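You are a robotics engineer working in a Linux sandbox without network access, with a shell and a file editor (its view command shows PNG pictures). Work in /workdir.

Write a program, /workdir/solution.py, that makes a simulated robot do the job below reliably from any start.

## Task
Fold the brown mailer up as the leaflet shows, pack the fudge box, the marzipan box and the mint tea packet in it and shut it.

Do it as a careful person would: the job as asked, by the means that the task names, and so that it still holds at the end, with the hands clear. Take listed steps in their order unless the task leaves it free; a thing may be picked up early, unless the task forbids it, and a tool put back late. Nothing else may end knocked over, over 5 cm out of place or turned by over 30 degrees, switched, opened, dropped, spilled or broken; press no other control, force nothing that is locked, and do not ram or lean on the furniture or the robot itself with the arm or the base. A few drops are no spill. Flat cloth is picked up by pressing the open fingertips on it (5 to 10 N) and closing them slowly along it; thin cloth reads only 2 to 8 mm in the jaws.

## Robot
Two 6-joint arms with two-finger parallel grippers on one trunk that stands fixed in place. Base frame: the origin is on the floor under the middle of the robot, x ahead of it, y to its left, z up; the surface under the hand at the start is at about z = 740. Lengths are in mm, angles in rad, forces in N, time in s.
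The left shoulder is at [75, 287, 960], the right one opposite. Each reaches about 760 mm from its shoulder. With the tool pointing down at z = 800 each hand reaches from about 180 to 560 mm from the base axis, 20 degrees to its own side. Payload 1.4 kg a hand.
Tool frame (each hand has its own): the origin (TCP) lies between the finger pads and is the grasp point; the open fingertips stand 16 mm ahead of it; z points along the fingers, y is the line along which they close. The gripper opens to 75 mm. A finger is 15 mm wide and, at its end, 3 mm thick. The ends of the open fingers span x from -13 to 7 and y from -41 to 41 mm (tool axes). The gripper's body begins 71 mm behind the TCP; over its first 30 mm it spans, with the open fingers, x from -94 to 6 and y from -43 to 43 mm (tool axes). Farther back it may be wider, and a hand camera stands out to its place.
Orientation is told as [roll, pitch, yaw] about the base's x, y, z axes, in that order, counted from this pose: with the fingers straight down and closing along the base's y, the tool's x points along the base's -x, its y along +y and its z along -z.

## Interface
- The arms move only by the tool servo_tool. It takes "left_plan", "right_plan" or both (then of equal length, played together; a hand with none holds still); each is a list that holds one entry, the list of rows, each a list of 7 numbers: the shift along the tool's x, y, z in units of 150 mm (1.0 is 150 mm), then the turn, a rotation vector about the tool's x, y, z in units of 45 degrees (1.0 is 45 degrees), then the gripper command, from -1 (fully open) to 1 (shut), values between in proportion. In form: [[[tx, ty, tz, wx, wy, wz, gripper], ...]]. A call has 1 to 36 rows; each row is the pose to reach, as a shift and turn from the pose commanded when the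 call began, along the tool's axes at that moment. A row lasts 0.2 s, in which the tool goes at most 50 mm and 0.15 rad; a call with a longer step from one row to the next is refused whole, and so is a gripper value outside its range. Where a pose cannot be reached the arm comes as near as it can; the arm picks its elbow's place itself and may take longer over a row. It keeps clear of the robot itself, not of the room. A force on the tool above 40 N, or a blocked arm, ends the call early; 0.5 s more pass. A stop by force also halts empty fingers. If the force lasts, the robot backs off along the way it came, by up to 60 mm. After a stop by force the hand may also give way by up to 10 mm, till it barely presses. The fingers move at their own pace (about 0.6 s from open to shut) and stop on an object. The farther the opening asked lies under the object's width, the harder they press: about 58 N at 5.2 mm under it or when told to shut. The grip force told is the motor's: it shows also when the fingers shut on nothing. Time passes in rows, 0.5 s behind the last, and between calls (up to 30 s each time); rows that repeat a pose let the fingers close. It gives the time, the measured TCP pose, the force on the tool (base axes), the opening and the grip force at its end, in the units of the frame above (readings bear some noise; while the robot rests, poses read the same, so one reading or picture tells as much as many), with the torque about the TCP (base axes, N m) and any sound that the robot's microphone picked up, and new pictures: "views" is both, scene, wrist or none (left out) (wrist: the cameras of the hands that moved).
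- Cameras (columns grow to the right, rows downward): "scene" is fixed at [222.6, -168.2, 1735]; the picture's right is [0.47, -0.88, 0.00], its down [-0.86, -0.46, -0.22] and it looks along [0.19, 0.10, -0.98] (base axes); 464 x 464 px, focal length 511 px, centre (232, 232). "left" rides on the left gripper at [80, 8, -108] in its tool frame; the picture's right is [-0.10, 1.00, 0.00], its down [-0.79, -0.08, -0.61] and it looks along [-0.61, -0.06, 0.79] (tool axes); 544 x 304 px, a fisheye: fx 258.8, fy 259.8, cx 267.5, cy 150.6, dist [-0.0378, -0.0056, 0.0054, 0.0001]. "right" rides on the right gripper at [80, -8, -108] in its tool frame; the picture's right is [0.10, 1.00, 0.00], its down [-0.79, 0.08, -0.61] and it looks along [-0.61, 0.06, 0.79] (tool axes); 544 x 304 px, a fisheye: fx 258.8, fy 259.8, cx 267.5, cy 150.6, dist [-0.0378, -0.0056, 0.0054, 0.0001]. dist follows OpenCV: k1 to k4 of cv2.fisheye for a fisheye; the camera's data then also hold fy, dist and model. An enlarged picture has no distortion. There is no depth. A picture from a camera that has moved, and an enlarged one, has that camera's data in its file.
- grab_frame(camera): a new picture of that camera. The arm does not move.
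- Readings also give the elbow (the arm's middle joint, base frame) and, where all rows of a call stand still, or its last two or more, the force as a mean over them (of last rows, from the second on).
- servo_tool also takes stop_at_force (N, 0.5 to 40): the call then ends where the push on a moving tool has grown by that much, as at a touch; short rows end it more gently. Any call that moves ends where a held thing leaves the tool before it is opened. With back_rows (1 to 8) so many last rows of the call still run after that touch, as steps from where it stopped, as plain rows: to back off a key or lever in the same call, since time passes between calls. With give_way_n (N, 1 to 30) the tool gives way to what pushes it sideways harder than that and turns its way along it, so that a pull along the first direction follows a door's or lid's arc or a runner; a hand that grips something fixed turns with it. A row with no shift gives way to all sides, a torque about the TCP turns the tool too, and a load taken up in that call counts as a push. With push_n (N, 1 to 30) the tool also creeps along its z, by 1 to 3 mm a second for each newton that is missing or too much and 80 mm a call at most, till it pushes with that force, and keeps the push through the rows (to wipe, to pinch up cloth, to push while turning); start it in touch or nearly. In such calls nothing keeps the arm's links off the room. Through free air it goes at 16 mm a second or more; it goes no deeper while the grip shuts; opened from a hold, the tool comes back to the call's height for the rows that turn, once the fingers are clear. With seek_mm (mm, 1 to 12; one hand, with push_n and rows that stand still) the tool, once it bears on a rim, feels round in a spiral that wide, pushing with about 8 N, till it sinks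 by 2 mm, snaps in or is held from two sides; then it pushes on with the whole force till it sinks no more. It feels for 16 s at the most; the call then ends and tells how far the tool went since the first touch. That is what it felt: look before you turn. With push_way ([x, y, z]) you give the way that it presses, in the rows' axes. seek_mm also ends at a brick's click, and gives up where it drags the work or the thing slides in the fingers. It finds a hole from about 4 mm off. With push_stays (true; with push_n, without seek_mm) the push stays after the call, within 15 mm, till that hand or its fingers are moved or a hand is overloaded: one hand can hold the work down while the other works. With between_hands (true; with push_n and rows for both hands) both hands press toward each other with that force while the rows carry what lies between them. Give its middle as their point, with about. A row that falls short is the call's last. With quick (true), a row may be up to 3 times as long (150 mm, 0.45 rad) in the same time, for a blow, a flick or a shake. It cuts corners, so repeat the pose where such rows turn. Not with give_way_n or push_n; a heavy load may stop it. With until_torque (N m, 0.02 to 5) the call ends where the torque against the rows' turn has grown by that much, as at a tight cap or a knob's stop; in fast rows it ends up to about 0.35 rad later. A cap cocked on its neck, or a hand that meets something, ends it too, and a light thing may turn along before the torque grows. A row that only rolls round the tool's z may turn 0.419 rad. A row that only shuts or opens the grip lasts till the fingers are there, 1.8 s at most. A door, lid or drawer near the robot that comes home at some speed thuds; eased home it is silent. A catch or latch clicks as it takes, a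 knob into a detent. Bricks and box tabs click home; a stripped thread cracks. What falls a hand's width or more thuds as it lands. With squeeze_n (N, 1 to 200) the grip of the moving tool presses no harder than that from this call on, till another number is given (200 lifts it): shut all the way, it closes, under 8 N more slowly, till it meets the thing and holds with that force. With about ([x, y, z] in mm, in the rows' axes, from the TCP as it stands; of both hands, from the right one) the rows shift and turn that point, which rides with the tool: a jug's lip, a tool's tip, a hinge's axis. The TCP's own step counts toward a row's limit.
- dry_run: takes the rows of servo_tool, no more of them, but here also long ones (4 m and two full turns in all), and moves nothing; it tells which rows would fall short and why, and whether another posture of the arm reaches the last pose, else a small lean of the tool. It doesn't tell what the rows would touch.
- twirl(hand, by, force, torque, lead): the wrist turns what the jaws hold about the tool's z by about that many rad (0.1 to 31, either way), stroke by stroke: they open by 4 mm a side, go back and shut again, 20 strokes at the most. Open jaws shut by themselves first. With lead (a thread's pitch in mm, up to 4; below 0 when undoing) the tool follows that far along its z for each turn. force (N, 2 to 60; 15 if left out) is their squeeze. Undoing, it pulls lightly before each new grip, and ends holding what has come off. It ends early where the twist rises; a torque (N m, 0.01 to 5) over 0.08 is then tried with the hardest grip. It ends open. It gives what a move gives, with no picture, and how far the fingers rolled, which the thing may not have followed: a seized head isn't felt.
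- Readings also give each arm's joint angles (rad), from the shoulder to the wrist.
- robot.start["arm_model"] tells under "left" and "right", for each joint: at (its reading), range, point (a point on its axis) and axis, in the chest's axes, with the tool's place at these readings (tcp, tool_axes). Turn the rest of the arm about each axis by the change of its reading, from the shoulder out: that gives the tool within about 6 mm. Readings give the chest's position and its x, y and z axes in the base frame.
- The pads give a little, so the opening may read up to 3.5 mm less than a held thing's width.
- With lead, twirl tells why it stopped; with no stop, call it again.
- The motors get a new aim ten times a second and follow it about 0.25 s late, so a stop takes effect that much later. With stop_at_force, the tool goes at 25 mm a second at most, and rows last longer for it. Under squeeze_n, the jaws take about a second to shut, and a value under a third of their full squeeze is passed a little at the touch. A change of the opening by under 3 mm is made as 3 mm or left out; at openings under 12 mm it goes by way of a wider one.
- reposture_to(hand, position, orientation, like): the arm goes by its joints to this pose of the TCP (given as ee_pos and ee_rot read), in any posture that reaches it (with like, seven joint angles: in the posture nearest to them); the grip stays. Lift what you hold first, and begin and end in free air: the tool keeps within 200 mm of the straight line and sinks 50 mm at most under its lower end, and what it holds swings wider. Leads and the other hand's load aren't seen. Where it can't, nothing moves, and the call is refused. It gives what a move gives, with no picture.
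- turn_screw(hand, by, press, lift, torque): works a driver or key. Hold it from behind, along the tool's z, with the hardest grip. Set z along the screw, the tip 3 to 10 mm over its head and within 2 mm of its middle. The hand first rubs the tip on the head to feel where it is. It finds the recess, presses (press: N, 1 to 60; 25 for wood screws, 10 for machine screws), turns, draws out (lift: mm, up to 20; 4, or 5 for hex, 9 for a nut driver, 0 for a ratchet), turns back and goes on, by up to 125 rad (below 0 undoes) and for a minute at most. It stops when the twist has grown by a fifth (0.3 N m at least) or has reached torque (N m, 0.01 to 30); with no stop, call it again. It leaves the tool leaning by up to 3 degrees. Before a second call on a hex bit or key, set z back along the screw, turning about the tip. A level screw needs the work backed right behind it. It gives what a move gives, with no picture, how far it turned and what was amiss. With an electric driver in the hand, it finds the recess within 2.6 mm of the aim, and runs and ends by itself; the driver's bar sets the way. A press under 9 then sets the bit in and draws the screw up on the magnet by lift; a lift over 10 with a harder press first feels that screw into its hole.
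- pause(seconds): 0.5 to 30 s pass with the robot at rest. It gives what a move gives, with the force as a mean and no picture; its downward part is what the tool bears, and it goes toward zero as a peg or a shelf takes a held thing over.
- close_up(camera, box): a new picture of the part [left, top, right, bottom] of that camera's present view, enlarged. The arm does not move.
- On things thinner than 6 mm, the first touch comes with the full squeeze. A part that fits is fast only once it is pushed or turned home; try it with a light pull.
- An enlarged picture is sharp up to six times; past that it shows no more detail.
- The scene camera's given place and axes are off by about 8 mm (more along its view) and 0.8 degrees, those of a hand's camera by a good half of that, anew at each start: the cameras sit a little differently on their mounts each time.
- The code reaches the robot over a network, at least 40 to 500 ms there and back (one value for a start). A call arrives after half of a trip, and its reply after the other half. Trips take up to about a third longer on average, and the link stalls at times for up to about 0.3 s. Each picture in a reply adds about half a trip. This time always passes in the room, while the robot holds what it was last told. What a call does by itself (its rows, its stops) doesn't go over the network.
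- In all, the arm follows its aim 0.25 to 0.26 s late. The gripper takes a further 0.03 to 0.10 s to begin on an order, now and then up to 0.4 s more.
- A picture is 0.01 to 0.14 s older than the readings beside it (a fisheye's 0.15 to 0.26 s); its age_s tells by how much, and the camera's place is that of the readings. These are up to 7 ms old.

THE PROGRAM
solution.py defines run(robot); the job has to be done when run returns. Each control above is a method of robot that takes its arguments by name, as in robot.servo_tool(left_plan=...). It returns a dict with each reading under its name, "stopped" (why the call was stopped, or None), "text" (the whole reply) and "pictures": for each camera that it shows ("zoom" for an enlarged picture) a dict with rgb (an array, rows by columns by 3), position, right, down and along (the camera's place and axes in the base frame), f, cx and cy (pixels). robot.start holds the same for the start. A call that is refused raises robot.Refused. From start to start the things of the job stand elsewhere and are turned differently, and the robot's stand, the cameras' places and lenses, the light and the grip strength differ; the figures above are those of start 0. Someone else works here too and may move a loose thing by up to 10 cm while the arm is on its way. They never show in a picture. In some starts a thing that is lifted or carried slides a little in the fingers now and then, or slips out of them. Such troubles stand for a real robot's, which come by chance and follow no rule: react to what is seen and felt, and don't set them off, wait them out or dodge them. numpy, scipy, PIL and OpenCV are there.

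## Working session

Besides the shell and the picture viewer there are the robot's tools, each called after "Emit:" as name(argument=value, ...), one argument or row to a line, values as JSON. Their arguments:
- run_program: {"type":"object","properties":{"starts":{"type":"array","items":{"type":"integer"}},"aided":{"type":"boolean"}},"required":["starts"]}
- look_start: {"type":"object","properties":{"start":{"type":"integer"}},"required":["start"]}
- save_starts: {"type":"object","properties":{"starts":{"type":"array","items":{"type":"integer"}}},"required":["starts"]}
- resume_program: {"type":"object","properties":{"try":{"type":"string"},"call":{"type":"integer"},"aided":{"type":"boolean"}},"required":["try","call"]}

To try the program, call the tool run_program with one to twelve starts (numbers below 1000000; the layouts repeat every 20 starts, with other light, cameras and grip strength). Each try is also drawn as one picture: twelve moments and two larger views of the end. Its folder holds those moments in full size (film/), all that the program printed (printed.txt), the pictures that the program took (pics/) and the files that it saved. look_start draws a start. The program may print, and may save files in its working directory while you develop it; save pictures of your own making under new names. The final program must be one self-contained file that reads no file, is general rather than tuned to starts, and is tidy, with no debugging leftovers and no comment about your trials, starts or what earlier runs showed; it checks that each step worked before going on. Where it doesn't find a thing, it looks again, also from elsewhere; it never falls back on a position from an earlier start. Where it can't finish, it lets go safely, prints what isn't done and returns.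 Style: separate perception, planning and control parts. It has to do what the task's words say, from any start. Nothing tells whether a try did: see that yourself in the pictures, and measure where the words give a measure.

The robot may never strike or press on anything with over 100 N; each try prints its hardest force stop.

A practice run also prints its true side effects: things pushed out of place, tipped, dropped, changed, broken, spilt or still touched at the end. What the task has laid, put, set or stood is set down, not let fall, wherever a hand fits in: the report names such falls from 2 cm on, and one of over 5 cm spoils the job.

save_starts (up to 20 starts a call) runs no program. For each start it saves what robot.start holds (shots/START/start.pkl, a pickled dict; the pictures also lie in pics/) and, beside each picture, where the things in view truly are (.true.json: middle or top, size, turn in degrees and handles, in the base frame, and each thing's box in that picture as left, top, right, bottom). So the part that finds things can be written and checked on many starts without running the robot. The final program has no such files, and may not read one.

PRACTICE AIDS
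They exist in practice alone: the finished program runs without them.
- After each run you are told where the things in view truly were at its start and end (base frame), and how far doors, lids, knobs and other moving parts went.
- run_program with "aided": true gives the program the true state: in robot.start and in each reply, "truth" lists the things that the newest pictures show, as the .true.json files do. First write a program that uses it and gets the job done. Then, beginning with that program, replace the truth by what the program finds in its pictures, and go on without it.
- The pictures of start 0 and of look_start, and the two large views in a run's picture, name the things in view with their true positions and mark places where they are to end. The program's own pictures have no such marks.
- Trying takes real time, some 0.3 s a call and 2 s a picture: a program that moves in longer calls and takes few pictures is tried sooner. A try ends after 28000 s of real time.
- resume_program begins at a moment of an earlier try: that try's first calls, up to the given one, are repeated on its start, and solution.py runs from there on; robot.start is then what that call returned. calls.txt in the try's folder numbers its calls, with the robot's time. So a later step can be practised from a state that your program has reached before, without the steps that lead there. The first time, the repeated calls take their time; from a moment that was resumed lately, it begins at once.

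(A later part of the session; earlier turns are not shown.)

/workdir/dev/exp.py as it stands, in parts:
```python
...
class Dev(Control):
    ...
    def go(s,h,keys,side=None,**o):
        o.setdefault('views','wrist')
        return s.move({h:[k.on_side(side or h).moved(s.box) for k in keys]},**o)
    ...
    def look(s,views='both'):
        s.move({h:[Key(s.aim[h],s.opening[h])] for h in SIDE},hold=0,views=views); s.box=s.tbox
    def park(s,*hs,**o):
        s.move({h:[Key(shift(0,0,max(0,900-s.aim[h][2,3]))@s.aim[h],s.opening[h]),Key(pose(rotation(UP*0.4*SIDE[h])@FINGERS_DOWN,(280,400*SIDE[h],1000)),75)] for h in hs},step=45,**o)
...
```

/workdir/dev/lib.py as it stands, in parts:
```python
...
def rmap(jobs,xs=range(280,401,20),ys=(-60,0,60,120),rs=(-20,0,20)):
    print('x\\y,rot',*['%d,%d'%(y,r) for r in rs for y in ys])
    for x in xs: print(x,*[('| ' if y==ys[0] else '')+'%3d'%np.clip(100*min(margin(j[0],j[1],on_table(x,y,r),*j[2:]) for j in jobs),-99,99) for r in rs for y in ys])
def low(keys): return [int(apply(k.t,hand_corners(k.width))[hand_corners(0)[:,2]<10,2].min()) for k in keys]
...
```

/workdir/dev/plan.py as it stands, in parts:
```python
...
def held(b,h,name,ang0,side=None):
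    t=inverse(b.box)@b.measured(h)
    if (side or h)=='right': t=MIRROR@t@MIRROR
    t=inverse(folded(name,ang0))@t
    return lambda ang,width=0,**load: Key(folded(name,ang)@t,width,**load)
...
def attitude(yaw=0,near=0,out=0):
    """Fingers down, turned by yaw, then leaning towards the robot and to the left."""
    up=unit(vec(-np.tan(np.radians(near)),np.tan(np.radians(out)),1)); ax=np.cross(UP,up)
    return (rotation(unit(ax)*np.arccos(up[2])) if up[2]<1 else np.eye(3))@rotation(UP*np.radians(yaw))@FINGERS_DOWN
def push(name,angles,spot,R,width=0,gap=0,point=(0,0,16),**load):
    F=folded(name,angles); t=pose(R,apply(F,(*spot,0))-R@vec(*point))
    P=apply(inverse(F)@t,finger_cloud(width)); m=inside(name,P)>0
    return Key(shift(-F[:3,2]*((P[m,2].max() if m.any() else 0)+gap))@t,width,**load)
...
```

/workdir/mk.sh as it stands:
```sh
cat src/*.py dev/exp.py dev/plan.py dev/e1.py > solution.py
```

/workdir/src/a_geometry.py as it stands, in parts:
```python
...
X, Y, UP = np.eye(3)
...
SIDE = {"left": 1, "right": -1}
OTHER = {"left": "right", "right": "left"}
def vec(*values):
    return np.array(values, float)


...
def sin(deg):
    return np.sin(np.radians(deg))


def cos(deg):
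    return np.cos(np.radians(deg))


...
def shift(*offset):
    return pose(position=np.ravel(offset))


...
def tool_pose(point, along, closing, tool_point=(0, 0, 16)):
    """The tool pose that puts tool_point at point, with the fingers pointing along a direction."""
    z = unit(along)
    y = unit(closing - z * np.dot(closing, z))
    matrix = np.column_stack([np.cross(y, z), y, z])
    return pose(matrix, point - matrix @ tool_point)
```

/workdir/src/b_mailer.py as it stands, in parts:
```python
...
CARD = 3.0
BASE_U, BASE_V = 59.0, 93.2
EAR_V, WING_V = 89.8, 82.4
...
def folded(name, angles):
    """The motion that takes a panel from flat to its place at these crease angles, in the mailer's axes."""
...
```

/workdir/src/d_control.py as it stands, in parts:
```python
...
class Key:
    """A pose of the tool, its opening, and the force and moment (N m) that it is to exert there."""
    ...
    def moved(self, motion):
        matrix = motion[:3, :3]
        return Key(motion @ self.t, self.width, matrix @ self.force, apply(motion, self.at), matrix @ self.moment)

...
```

```bash
cd /workdir
cat >> dev/plan.py <<'E'
def wall_grip(width,wall,v=25,depth=28,spin=28,**load):
    t=tool_pose(vec(-BASE_U-depth,v,CARD/2),vec(cos(spin),-sin(spin),0),UP)
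    return Key(folded('front',{'front':wall})@t,width,**load)
def hold_front(b,h,N=25):
    a=b.ang['front']; up=lambda k,d: Key(k.t@shift(0,0,-d),k.width)
    b.go(h,[up(wall_grip(36,a),130),up(wall_grip(36,a),55)],step=40,views='none'); b.go(h,[wall_grip(36,a)],step=15,views='none'); b.go(h,[wall_grip(0,a)],hold=4); b.box=b.tbox
    H=held(b,h,'front',{'front':a}); b.go(h,[H({'front':85},force=(0,0,-N),at=(-59,25,0))],step=5,hold=2); b.box=b.tbox
    return lambda: b.go(h,[H({'front':a}),H({'front':a},36),H({'front':a},36),up(H({'front':a},36),60),up(H({'front':a},36),130)],views='none')
def front_ear_path(top=152):
    n='left front ear'; out=[]
    for a in (-18,0,25,50,75,100,120,138,top):
        A={'front':85,n:a}; k=push(n,A,(-86,EAR_V+46),attitude(-90,0,42)); k.force=folded(n,A)[:3,2]*np.interp(a,[0,150],[0,4]); out.append(k)
    return out
E
cat > dev/e1.py <<'E'
def main(b):
    b.look()
    for h in SIDE:
        o=OTHER[h]; b.park(h)
        free=hold_front(b,o); K=front_ear_path(); z=K[0].t[:3,2]
        b.go(h,[K[0].moved(shift(-130*z)),K[0]],step=30)
        b.go(h,K[1:3],step=12); b.go(h,K[3:6],step=12); b.go(h,K[6:],step=12,hold=25)
        b.go(h,[K[-3],K[-4].moved(shift(0,10,0)),K[-4].moved(shift(0,40,70))],step=15); free()
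    b.look()
E
sh mk.sh
cat > tmp/t.py <<'E'
exec(open('/workdir/dev/lib.py').read())
K=front_ear_path(); print(low(K)); rmap([('left',K),('left',[wall_grip(0,85)])],xs=(300,330,360,390),ys=(-170,-80,0,80,170),rs=(-10,0,10))
E
python3 tmp/t.py
```

```text
[46, 48, 49, 51, 52, 52, 52, 52, 51]
x\y,rot -170,-10 -80,-10 0,-10 80,-10 170,-10 -170,0 -80,0 0,0 80,0 170,0 -170,10 -80,10 0,10 80,10 170,10
300 |  69  46  38  17 -31 |  60  32  18  22 -17 | -99 -99 -99 -99 -99
330 |  79  58  51  18 -25 |  68  42  30  34  -8 |  63  33  15  13  11
360 |  90  70  57  19 -20 |  77  53  43  45  -2 |  71  42  26  24  20
390 |  89  82  54  19 -16 |  87  64  55  46   3 |  79  52  38  37  26
```

Emit:
resume_program(
  try="043_start5",
  call=77,
  aided=true,
)

```text
start 5: the program ran to its end; ended at 275 s after 24 calls; force stops 1, the hardest at 40 N; side effects: none; picture: runs/044_start5/film.png
truly, at the start (base frame, mm): brown mailer middle [386.0, 24.0, 741.0], turned -97.0 degrees; fudge box middle [598.0, 234.0, 749.0], turned -13.0 degrees; brown mailer inside top [390.0, 23.0, 743.0], turned -97.0 degrees; marzipan box middle [415.0, -254.0, 749.0], turned -15.0 degrees; mint tea packet middle [544.0, -218.0, 749.0], turned 103.0 degrees; waste strainer middle [361.0, 481.0, 765.0], turned -90.0 degrees; waste bowl middle [361.0, 571.0, 780.0], turned -90.0 degrees; brown mailer right inner wall middle [362.0, -169.0, 741.0], turned to 0.0 degrees (shut 90.0, open 0.0); brown mailer right front ear middle [283.0, -80.0, 741.0], turned to -0.0 degrees (shut 90.0, open 0.0); brown mailer right wall top middle [366.0, -135.0, 741.0], turned to 0.0 degrees (shut 90.0, open 0.0); brown mailer right outer wall middle [370.0, -100.0, 741.0], turned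 to -0.0 degrees (shut 90.0, open 0.0); thumb screw middle [451.0, 481.0, 779.0], turned -90.0 degrees; brown mailer right back ear middle [460.0, -103.0, 741.0], turned to 0.0 degrees (shut 90.0, open 0.0); waste gasket middle [451.0, 571.0, 765.0], turned -90.0 degrees; brown mailer front wall middle [297.0, 35.0, 741.0], turned to 0.0 degrees (shut 90.0, open 0.0); long slat middle [461.0, -353.0, 770.0], turned -180.0 degrees
truly, at the end (base frame, mm): brown mailer middle [366.0, 25.0, 742.0], turned -98.0 degrees; fudge box middle [598.0, 234.0, 749.0], turned -13.0 degrees; brown mailer inside top [370.0, 24.0, 743.0], turned -98.0 degrees; marzipan box middle [415.0, -254.0, 749.0], turned -15.0 degrees; mint tea packet middle [544.0, -218.0, 749.0], turned 103.0 degrees; brown mailer right front ear middle [314.0, -56.0, 777.0], turned to 95.3 degrees (shut 90.0, open 0.0); brown mailer right outer wall middle [349.0, -99.0, 742.0], turned to 0.2 degrees (shut 90.0, open 0.0); brown mailer right wall top middle [344.0, -133.0, 742.0], turned to -0.0 degrees (shut 90.0, open 0.0); brown mailer left front ear middle [337.0, 117.0, 777.0], turned to 95.3 degrees (shut 90.0, open 0.0); brown mailer right inner wall middle [340.0, -167.0, 742.0], turned to -0.0 degrees (shut 90.0, open 0.0); brown mailer right back ear middle [442.0, -77.0, 768.0], turned to 87.9 degrees (shut 90.0, open 0.0); brown mailer front wall middle [300.0, 34.0, 772.0], turned to 76.6 degrees (shut 90.0, open 0.0); brown mailer left outer wall middle [383.0, 149.0, 742.0], turned to 0.0 degrees (shut 90.0, open 0.0); brown mailer left wall top middle [387.0, 183.0, 742.0], turned to 0.1 degrees (shut 90.0, open 0.0); brown mailer left inner wall middle [392.0, 217.0, 742.0], turned to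 0.0 degrees (shut 90.0, open 0.0); brown mailer back wall middle [456.0, 13.0, 742.0], turned to -0.0 degrees (shut 90.0, open 0.0)
truly, parts that move: brown mailer right inner wall turns from 90 (shut) to 0 (open) degrees: 0 at the start, 0 to 0 on the way, -0 at the end; brown mailer right front ear turns from 90 (shut) to 0 (open) degrees: -0 at the start, -0 to 163.6 on the way, 95.3 at the end; brown mailer right wall top turns from 90 (shut) to 0 (open) degrees: 0 at the start, 0 to 0 on the way, -0 at the end; brown mailer right outer wall turns from 90 (shut) to 0 (open) degrees: -0 at the start, -0 to 0.8 on the way, 0.2 at the end; brown mailer right back ear turns from 90 (shut) to 0 (open) degrees: 0 at the start, 0 to 88 on the way, 87.9 at the end; brown mailer front wall turns from 90 (shut) to 0 (open) degrees: 0 at the start, 0 to 131.8 on the way, 76.6 at the end; brown mailer left back ear turns from 90 (shut) to 0 (open) degrees: 86.1 at the start, 86 to 86.1 on the way, 86 at the end; brown mailer left outer wall turns from 90 (shut) to 0 (open) degrees: 0.1 at the start, 0 to 0.1 on the way, 0 at the end
```

```bash
cd /workdir; ./lg "" 150
```

```text
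resume 0.5 043_
78 L[22 119 131] r1 F[0 0 -3] w40/0 R[-55 -88 119] r1 F[0 0 -4] w32/0 M[365 26 741]-7 t0
79 L[-129 359 243] r1 F[-5 -2 -3] w75/0 M[365 26 741]-7 t0
80 R[-79 -57 71] r2 F[-2 -4 1] w36/0 M[365 26 741]-7 t0
81 R[-67 -30 25] r1 F[-2 -4 3] w36/0 M[365 26 741]-7 t0
82 R[-67 -30 25] r1 F[-2 -4 3] w2/52 M[366 27 742]-8 t0 front=74
83 R[-67 -42 17] r9 F[-3 -2 26] w2/52 M[365 26 742]-8 t0 front=82
84 L[-87 134 24] r1 F[-1 0 3] w0/35 M[365 26 742]-8 t0
85 L[-52 137 28] r2 F[-5 -2 2] w0/35 Lfe=24 M[365 26 742]-8 t0
86 L[-17 87 33] r1 F[-4 1 3] w0/35 Lfe=100 M[365 26 742]-8 t0
87 L[-48 50 28] r1 F[0 0 -2] w0/36 Lfe=164 M[365 26 742]-8 t0
88 L[-16 126 100] r1 F[0 0 -3] w0/35 Lfe=95 M[365 26 742]-8 t0
89 R[-93 -91 133] r0 F[1 0 -3] w36/0 M[365 27 742]-8 t0 front=76
90 R[-23 -434 243] r1 F[-3 1 -2] w75/0 M[365 27 742]-8 t0
91 L[-79 51 73] r1 F[0 0 4] w36/0 M[365 27 742]-8 t0
92 L[-68 26 26] r1 F[-2 3 2] w36/0 M[365 27 742]-8 t0
93 L[-65 25 27] r0 F[-3 3 1] w2/52 M[365 26 742]-8 t0
94 L[-66 30 21] r7 F[-3 2 23] w2/52 M[366 25 742]-8 t0 front=85
95 R[-90 -133 23] r1 F[-2 -3 3] w0/40 M[366 25 742]-8 t0
96 R[-50 -135 29] r1 F[-6 0 3] w0/40 M[366 25 742]-8 t0 Rfe=24
97 R[-18 -87 32] r1 F[-4 -4 3] w0/40 M[366 25 742]-8 t0 Rfe=102
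98 R[-48 -54 28] r1 F[2 0 2] w0/40 M[366 25 742]-8 t0 Rfe=164
99 R[-13 -125 101] r1 F[0 2 -3] w0/40 M[366 25 742]-8 t0 Rfe=95
100 L[-90 86 136] r1 F[0 -1 -4] w36/0 M[366 25 742]-8 t0 front=77
101 L[-91 86 136] r1 F[1 -1 -2] w36/0 R[-14 -125 101] r1 F[0 1 -3] w0/40 M[366 25 742]-8 t0
```

```bash
cd /workdir && ls && cat mk.sh && wc -l src/* dev/*
```

```text
dev
lg
mk.sh
pics
runs
shots
solution.py
src
start0
tmp
cat src/*.py dev/exp.py dev/plan.py dev/e1.py > solution.py
   91 src/a_geometry.py
   67 src/b_mailer.py
   70 src/c_arm.py
   85 src/d_control.py
    9 dev/e1.py
    9 dev/e_lift.py
   59 dev/exp.py
   29 dev/lib.py
  137 dev/plan.py
  267 dev/x0.py
  823 total
```

```bash
cd /workdir && cat src/a_geometry.py src/b_mailer.py src/c_arm.py src/d_control.py
```

```text
"""Fold the brown mailer, pack three things in it and shut it.

Lengths are in mm, forces in N and angles in degrees unless a name says otherwise.
A pose is a 4 x 4 matrix.
"""
import cv2
import numpy as np
from scipy import ndimage
from scipy.spatial.transform import Rotation

# ---------------------------------------------------------------- geometry

X, Y, UP = np.eye(3)
TABLE_Z = 740.0
FINGERS_DOWN = np.diag([-1.0, 1.0, -1.0])
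SIDE = {"left": 1, "right": -1}
OTHER = {"left": "right", "right": "left"}


def vec(*values):
    return np.array(values, float)


def unit(v):
    return np.asarray(v, float) / np.linalg.norm(v)


def sin(deg):
    return np.sin(np.radians(deg))


def cos(deg):
    return np.cos(np.radians(deg))


def wrap(deg, period=360.0):
    return (deg + period / 2) % period - period / 2


def rotation(rotvec):
    return cv2.Rodrigues(np.asarray(rotvec, float))[0]


def rotvec_of(matrix):
    return Rotation.from_matrix(matrix[:3, :3]).as_rotvec()


def pose(matrix=np.eye(3), position=(0, 0, 0)):
    out = np.eye(4)
    out[:3, :3] = matrix
    out[:3, 3] = position
    return out


def shift(*offset):
    return pose(position=np.ravel(offset))


def turn(axis, deg, through=(0, 0, 0)):
    """The motion that turns about a line."""
    matrix = rotation(unit(axis) * np.radians(deg))
    return pose(matrix, through - matrix @ through)


def inverse(t):
    return pose(t[:3, :3].T, -t[:3, :3].T @ t[:3, 3])


def apply(t, points):
    return np.asarray(points, float) @ t[:3, :3].T + t[:3, 3]


def blend(a, b, part):
    matrix = a[:3, :3] @ rotation(part * rotvec_of(a[:3, :3].T @ b[:3, :3]))
    return pose(matrix, a[:3, 3] + part * (b[:3, 3] - a[:3, 3]))


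def on_table(x, y, yaw):
    return shift(x, y, TABLE_Z) @ turn(UP, yaw)


def yaw_of(t):
    return np.degrees(np.arctan2(t[1, 0] - t[0, 1], t[0, 0] + t[1, 1]))


def tool_pose(point, along, closing, tool_point=(0, 0, 16)):
    """The tool pose that puts tool_point at point, with the fingers pointing along a direction."""
    z = unit(along)
    y = unit(closing - z * np.dot(closing, z))
    matrix = np.column_stack([np.cross(y, z), y, z])
    return pose(matrix, point - matrix @ tool_point)


# ---------------------------------------------------------------- the mailer's build
# Mailer axes: u towards the lid, v to the left, z up from the table. Panels are given as they lie flat.

CARD = 3.0
BASE_U, BASE_V = 59.0, 93.2
EAR_V, WING_V = 89.8, 82.4
WALL_TOP_V, INNER_V, SIDE_EDGE_V = 156.2, 163.1, 223.0
FRONT_EDGE_U, LID_U, FLAP_U, FLAP_EDGE_U = -121.0, 122.0, 235.0, 290.0


class Panel:
    """A flat piece of the blank, hinged to its parent along a crease."""

    def __init__(self, parent, crease, outward, outline):
        self.parent = parent
        self.crease = vec(*crease, CARD / 2)
        self.outward = vec(*outward, 0)
        self.axis = np.cross(self.outward, UP)
        self.outline = np.array(outline, float)
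        if cv2.contourArea(self.outline.astype(np.float32), True) < 0:
            self.outline = self.outline[::-1]


def both_halves(half):
    return half + [(u, -v) for u, v in reversed(half)]


def build_panels():
    notch = [(FRONT_EDGE_U + 10.5 * sin(a), 10.5 * cos(a)) for a in (0, 36, 72)]
    panels = {
        "base": Panel(None, (0, 0), (1, 0), both_halves([(-BASE_U, BASE_V), (BASE_U, BASE_V)])),
        "front": Panel("base", (-BASE_U, 0), (-1, 0), both_halves([(-BASE_U, EAR_V), (FRONT_EDGE_U, EAR_V)] + notch)),
        "back": Panel("base", (BASE_U, 0), (1, 0), both_halves([(BASE_U, EAR_V), (LID_U, EAR_V)])),
        "lid": Panel("back", (LID_U, 0), (1, 0), both_halves([(LID_U, WING_V), (FLAP_U, WING_V)])),
        "flap": Panel("lid", (FLAP_U, 0), (1, 0), both_halves([(FLAP_U, 77), (272, 77), (281, 74.5), (287.5, 68),
                                                               (FLAP_EDGE_U, 59)])),
    }
    ear = [(61.5, EAR_V), (61.5, 139), (66, 144), (102.5, 144), (117, 120), (119.5, EAR_V)]
    wing = [(124, WING_V), (130, 100), (150, 122), (174, 135), (213, 135), (229, WING_V)]
    outer = [(-61, BASE_V), (-61, WALL_TOP_V), (61, WALL_TOP_V), (61, BASE_V)]
    top = [(-61, WALL_TOP_V), (-61, INNER_V), (61, INNER_V), (61, WALL_TOP_V)]
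    inner = [(-57, INNER_V), (-54, SIDE_EDGE_V), (54, SIDE_EDGE_V), (57, INNER_V)]
    for side, s in SIDE.items():
        for name, parent, crease_u, crease_v, outline in (
                ("front ear", "front", -90, EAR_V, [(-u, v) for u, v in ear]),
                ("back ear", "back", 90, EAR_V, ear),
                ("wing", "lid", 180, WING_V, wing),
                ("outer", "base", 0, BASE_V, outer),
                ("top", f"{side} outer", 0, WALL_TOP_V, top),
                ("inner", f"{side} top", 0, INNER_V, inner)):
            panels[f"{side} {name}"] = Panel(parent, (crease_u, s * crease_v), (0, s), [(u, s * v) for u, v in outline])
    return panels


PANELS = build_panels()


def folded(name, angles):
    """The motion that takes a panel from flat to its place at these crease angles, in the mailer's axes."""
    t = np.eye(4)
    while PANELS[name].parent:
        panel = PANELS[name]
        t = turn(panel.axis, angles.get(name, 0.0), panel.crease) @ t
        name = panel.parent
    return t


# ---------------------------------------------------------------- the robot's build

JOINTS = [0, 1, 3, 4, 5, 6]
STIFFNESS = vec(320, 320, 320, 15, 15, 10)
TRUNK_FRONT, TRUNK_TOP = 140.0, 862.0


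class Arm:
    """Kinematics of one arm."""

    def __init__(self, start, hand):
        model = start["arm_model"][hand]
        chest = vec(*start["chest position"])
        self.at = np.array(model["at"], float)[JOINTS]
        self.range = np.array(model["range"], float)[JOINTS]
        self.points = np.array(model["point"], float)[JOINTS] + chest
        self.axes = np.array([unit(model["axis"][j]) for j in JOINTS])
        self.tool = pose(Rotation.from_matrix(np.array(model["tool_axes"], float).T).as_matrix(), model["tcp"] + chest)
        self.home = vec(0, 0, 1, 1, 1, 0) * np.pi / 2
        self.home_tool, points, axes = self.forward(self.home)
        self.signs = np.sign([axes[0, 2], axes[4, 0], axes[5, 2]])
        self.shoulder = points[0]
        wrist = vec(points[5, 0], points[5, 1], points[4, 2])
        self.wrist_in_tool = apply(inverse(self.home_tool), wrist)
        links = np.diff(np.vstack([points[:4], wrist]), axis=0)
        self.links = links[:, 0] + 1j * links[:, 2]

    def forward(self, q):
        """The tool's pose, and each joint's point and axis."""
        t, points, axes = np.eye(4), [], []
        for point, axis, angle in zip(self.points, self.axes, q - self.at):
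            points.append(apply(t, point))
            axes.append(t[:3, :3] @ axis)
            t = t @ turn(axis, np.degrees(angle), point)
        return t @ self.tool, np.array(points), np.array(axes)

    def solve(self, t):
        """The joint angles for a pose, and their least distance (rad) to a limit: below 0 out of reach."""
        wrist = apply(t, self.wrist_in_tool) - self.shoulder
        azimuth = np.arctan2(wrist[1], wrist[0])
        m = rotation(-azimuth * UP) @ t[:3, :3] @ self.home_tool[:3, :3].T
        pitch = np.arctan2(m[0, 2], m[2, 2])
        swing, roll = -np.arcsin(np.clip(m[1, 2], -1, 1)), np.arctan2(m[1, 0], m[1, 1])
        base, upper, fore, last = self.links
        goal = np.hypot(wrist[0], wrist[1]) + 1j * wrist[2] - base - last * np.exp(-1j * pitch)
        bend = (abs(goal) ** 2 - abs(upper) ** 2 - abs(fore) ** 2) / (2 * abs(upper * fore))
        elbow = np.arccos(np.clip(bend, -1, 1)) + np.angle(fore / upper)
        lift = np.angle((upper + fore * np.exp(-1j * elbow)) / goal)
        q = self.home + vec(self.signs[0] * azimuth, lift, elbow, pitch - lift - elbow,
                            self.signs[1] * swing, self.signs[2] * roll)
        return q, min((q - self.range[:, 0]).min(), (self.range[:, 1] - q).min(), 3 * (0.97 - bend))

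    def loaded(self, t, force, at, moment):
        """The pose to command so that the soft joints, held at t, exert a force and a moment (N m)."""
        q, _ = self.solve(t)
        here, points, axes = self.forward(q)
        torque = np.cross(axes, at - points) @ force / 1000 + axes @ moment
        return self.forward(q + torque / STIFFNESS)[0] @ inverse(here) @ t


def hand_corners(width):
    """Corners of the fingers, the gripper's body and its camera, in the tool's axes."""
    finger = [(-7, 0, 16), (6, 0, 16), (-7, 2.5, 16), (6, 2.5, 16), (-38, 7, -17), (6, 7, -17),
              (-55, 14, -38), (-95, 24, -57), (6, 24, -60)]
    fingers = [(x, s * (width / 2 + y), z) for x, y, z in finger for s in (1, -1)]
    body = [(x, y, z) for x in (-100, 6) for y in (-45, 45) for z in (-71, -110)]
    camera = [(x, y, z) for x in (70, 100) for y in (-28, 28) for z in (-108, -142)]
    return np.array(fingers + body + camera, float)


# ---------------------------------------------------------------- control

OPEN = 75.0
MIRROR = np.diag([1.0, -1.0, 1.0, 1.0])


class Key:
    """A pose of the tool, its opening, and the force and moment (N m) that it is to exert there."""

    def __init__(self, t, width, force=(0, 0, 0), at=None, moment=(0, 0, 0)):
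        self.t, self.width = t, width
        self.force, self.moment = vec(*force), vec(*moment)
        self.at = apply(t, (0, 0, 16)) if at is None else vec(*at)

    def moved(self, motion):
        matrix = motion[:3, :3]
        return Key(motion @ self.t, self.width, matrix @ self.force, apply(motion, self.at), matrix @ self.moment)

    def on_side(self, side):
        """Keys are planned for the left side; the right side gets their mirror image."""
        if side == "left":
            return self
        flip = vec(1, -1, 1)
        return Key(MIRROR @ self.t @ MIRROR, self.width, flip * self.force, flip * self.at, -flip * self.moment)


class Control:
    """Turns key poses into rows for the servo tool and keeps the latest readings."""

    def __init__(self, robot):
        self.robot, self.reading = robot, robot.start
        self.arms = {hand: Arm(robot.start, hand) for hand in SIDE}
        self.aim = {hand: self.measured(hand) for hand in SIDE}
        self.opening = {hand: self.width(hand) for hand in SIDE}

    def measured(self, hand):
        matrix = Rotation.from_euler("xyz", self.reading[hand + "_ee_rot"]).as_matrix() @ FINGERS_DOWN
        return pose(matrix, self.reading[hand + "_ee_pos"])

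    def width(self, hand):
        return self.reading[hand + "_width"]

    def force(self, hand):
        return vec(*self.reading[hand + "_wrist_force"])

    def rows(self, plans, step, hold):
        """The poses and openings, row by row, that lead each hand through its keys."""
        rows = {hand: [(self.aim[hand], self.opening[hand])] for hand in plans}
        for index in range(max(len(keys) for keys in plans.values())):
            goals, count = {}, 1
            for hand, keys in plans.items():
                key = keys[min(index, len(keys) - 1)]
                goals[hand] = self.arms[hand].loaded(key.t, key.force, key.at, key.moment), key.width
                way = inverse(rows[hand][-1][0]) @ goals[hand][0]
                count = max(count, np.linalg.norm(way[:3, 3]) / step, np.linalg.norm(rotvec_of(way)) / 0.13)
            count = int(np.ceil(count))
            for hand, (goal, width) in goals.items():
                origin = rows[hand][-1][0]
                rows[hand] += [(blend(origin, goal, (k + 1) / count), width) for k in range(count)]
        return {hand: way[1:] + way[-1:] * hold for hand, way in rows.items()}

    def call(self, rows, **options):
        for hand, way in rows.items():
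            ways = [(inverse(self.aim[hand]) @ t, width) for t, width in way]
            options[hand + "_plan"] = [[[*(t[:3, 3] / 150), *(rotvec_of(t) / (np.pi / 4)), 1 - 2 * width / OPEN]
                                        for t, width in ways]]
        self.reading = self.robot.servo_tool(**options)
        short = any("out of reach" in name for name in self.reading)
        for hand, way in rows.items():
            self.aim[hand], self.opening[hand] = way[-1]
            if self.reading["stopped"] or short:
                self.aim[hand] = self.measured(hand)
        return not (self.reading["stopped"] or short)

    def move(self, plans, step=30.0, hold=1, views="none", **options):
        """Leads the hands through their keys; tells whether they got to the end."""
        rows = self.rows(plans, step, hold)
        count = len(next(iter(rows.values())))
        for first in range(0, count, 36):
            shown = views if first + 36 >= count else "none"
            if not self.call({hand: way[first:first + 36] for hand, way in rows.items()}, views=shown, **options):
                return False
        return True
```

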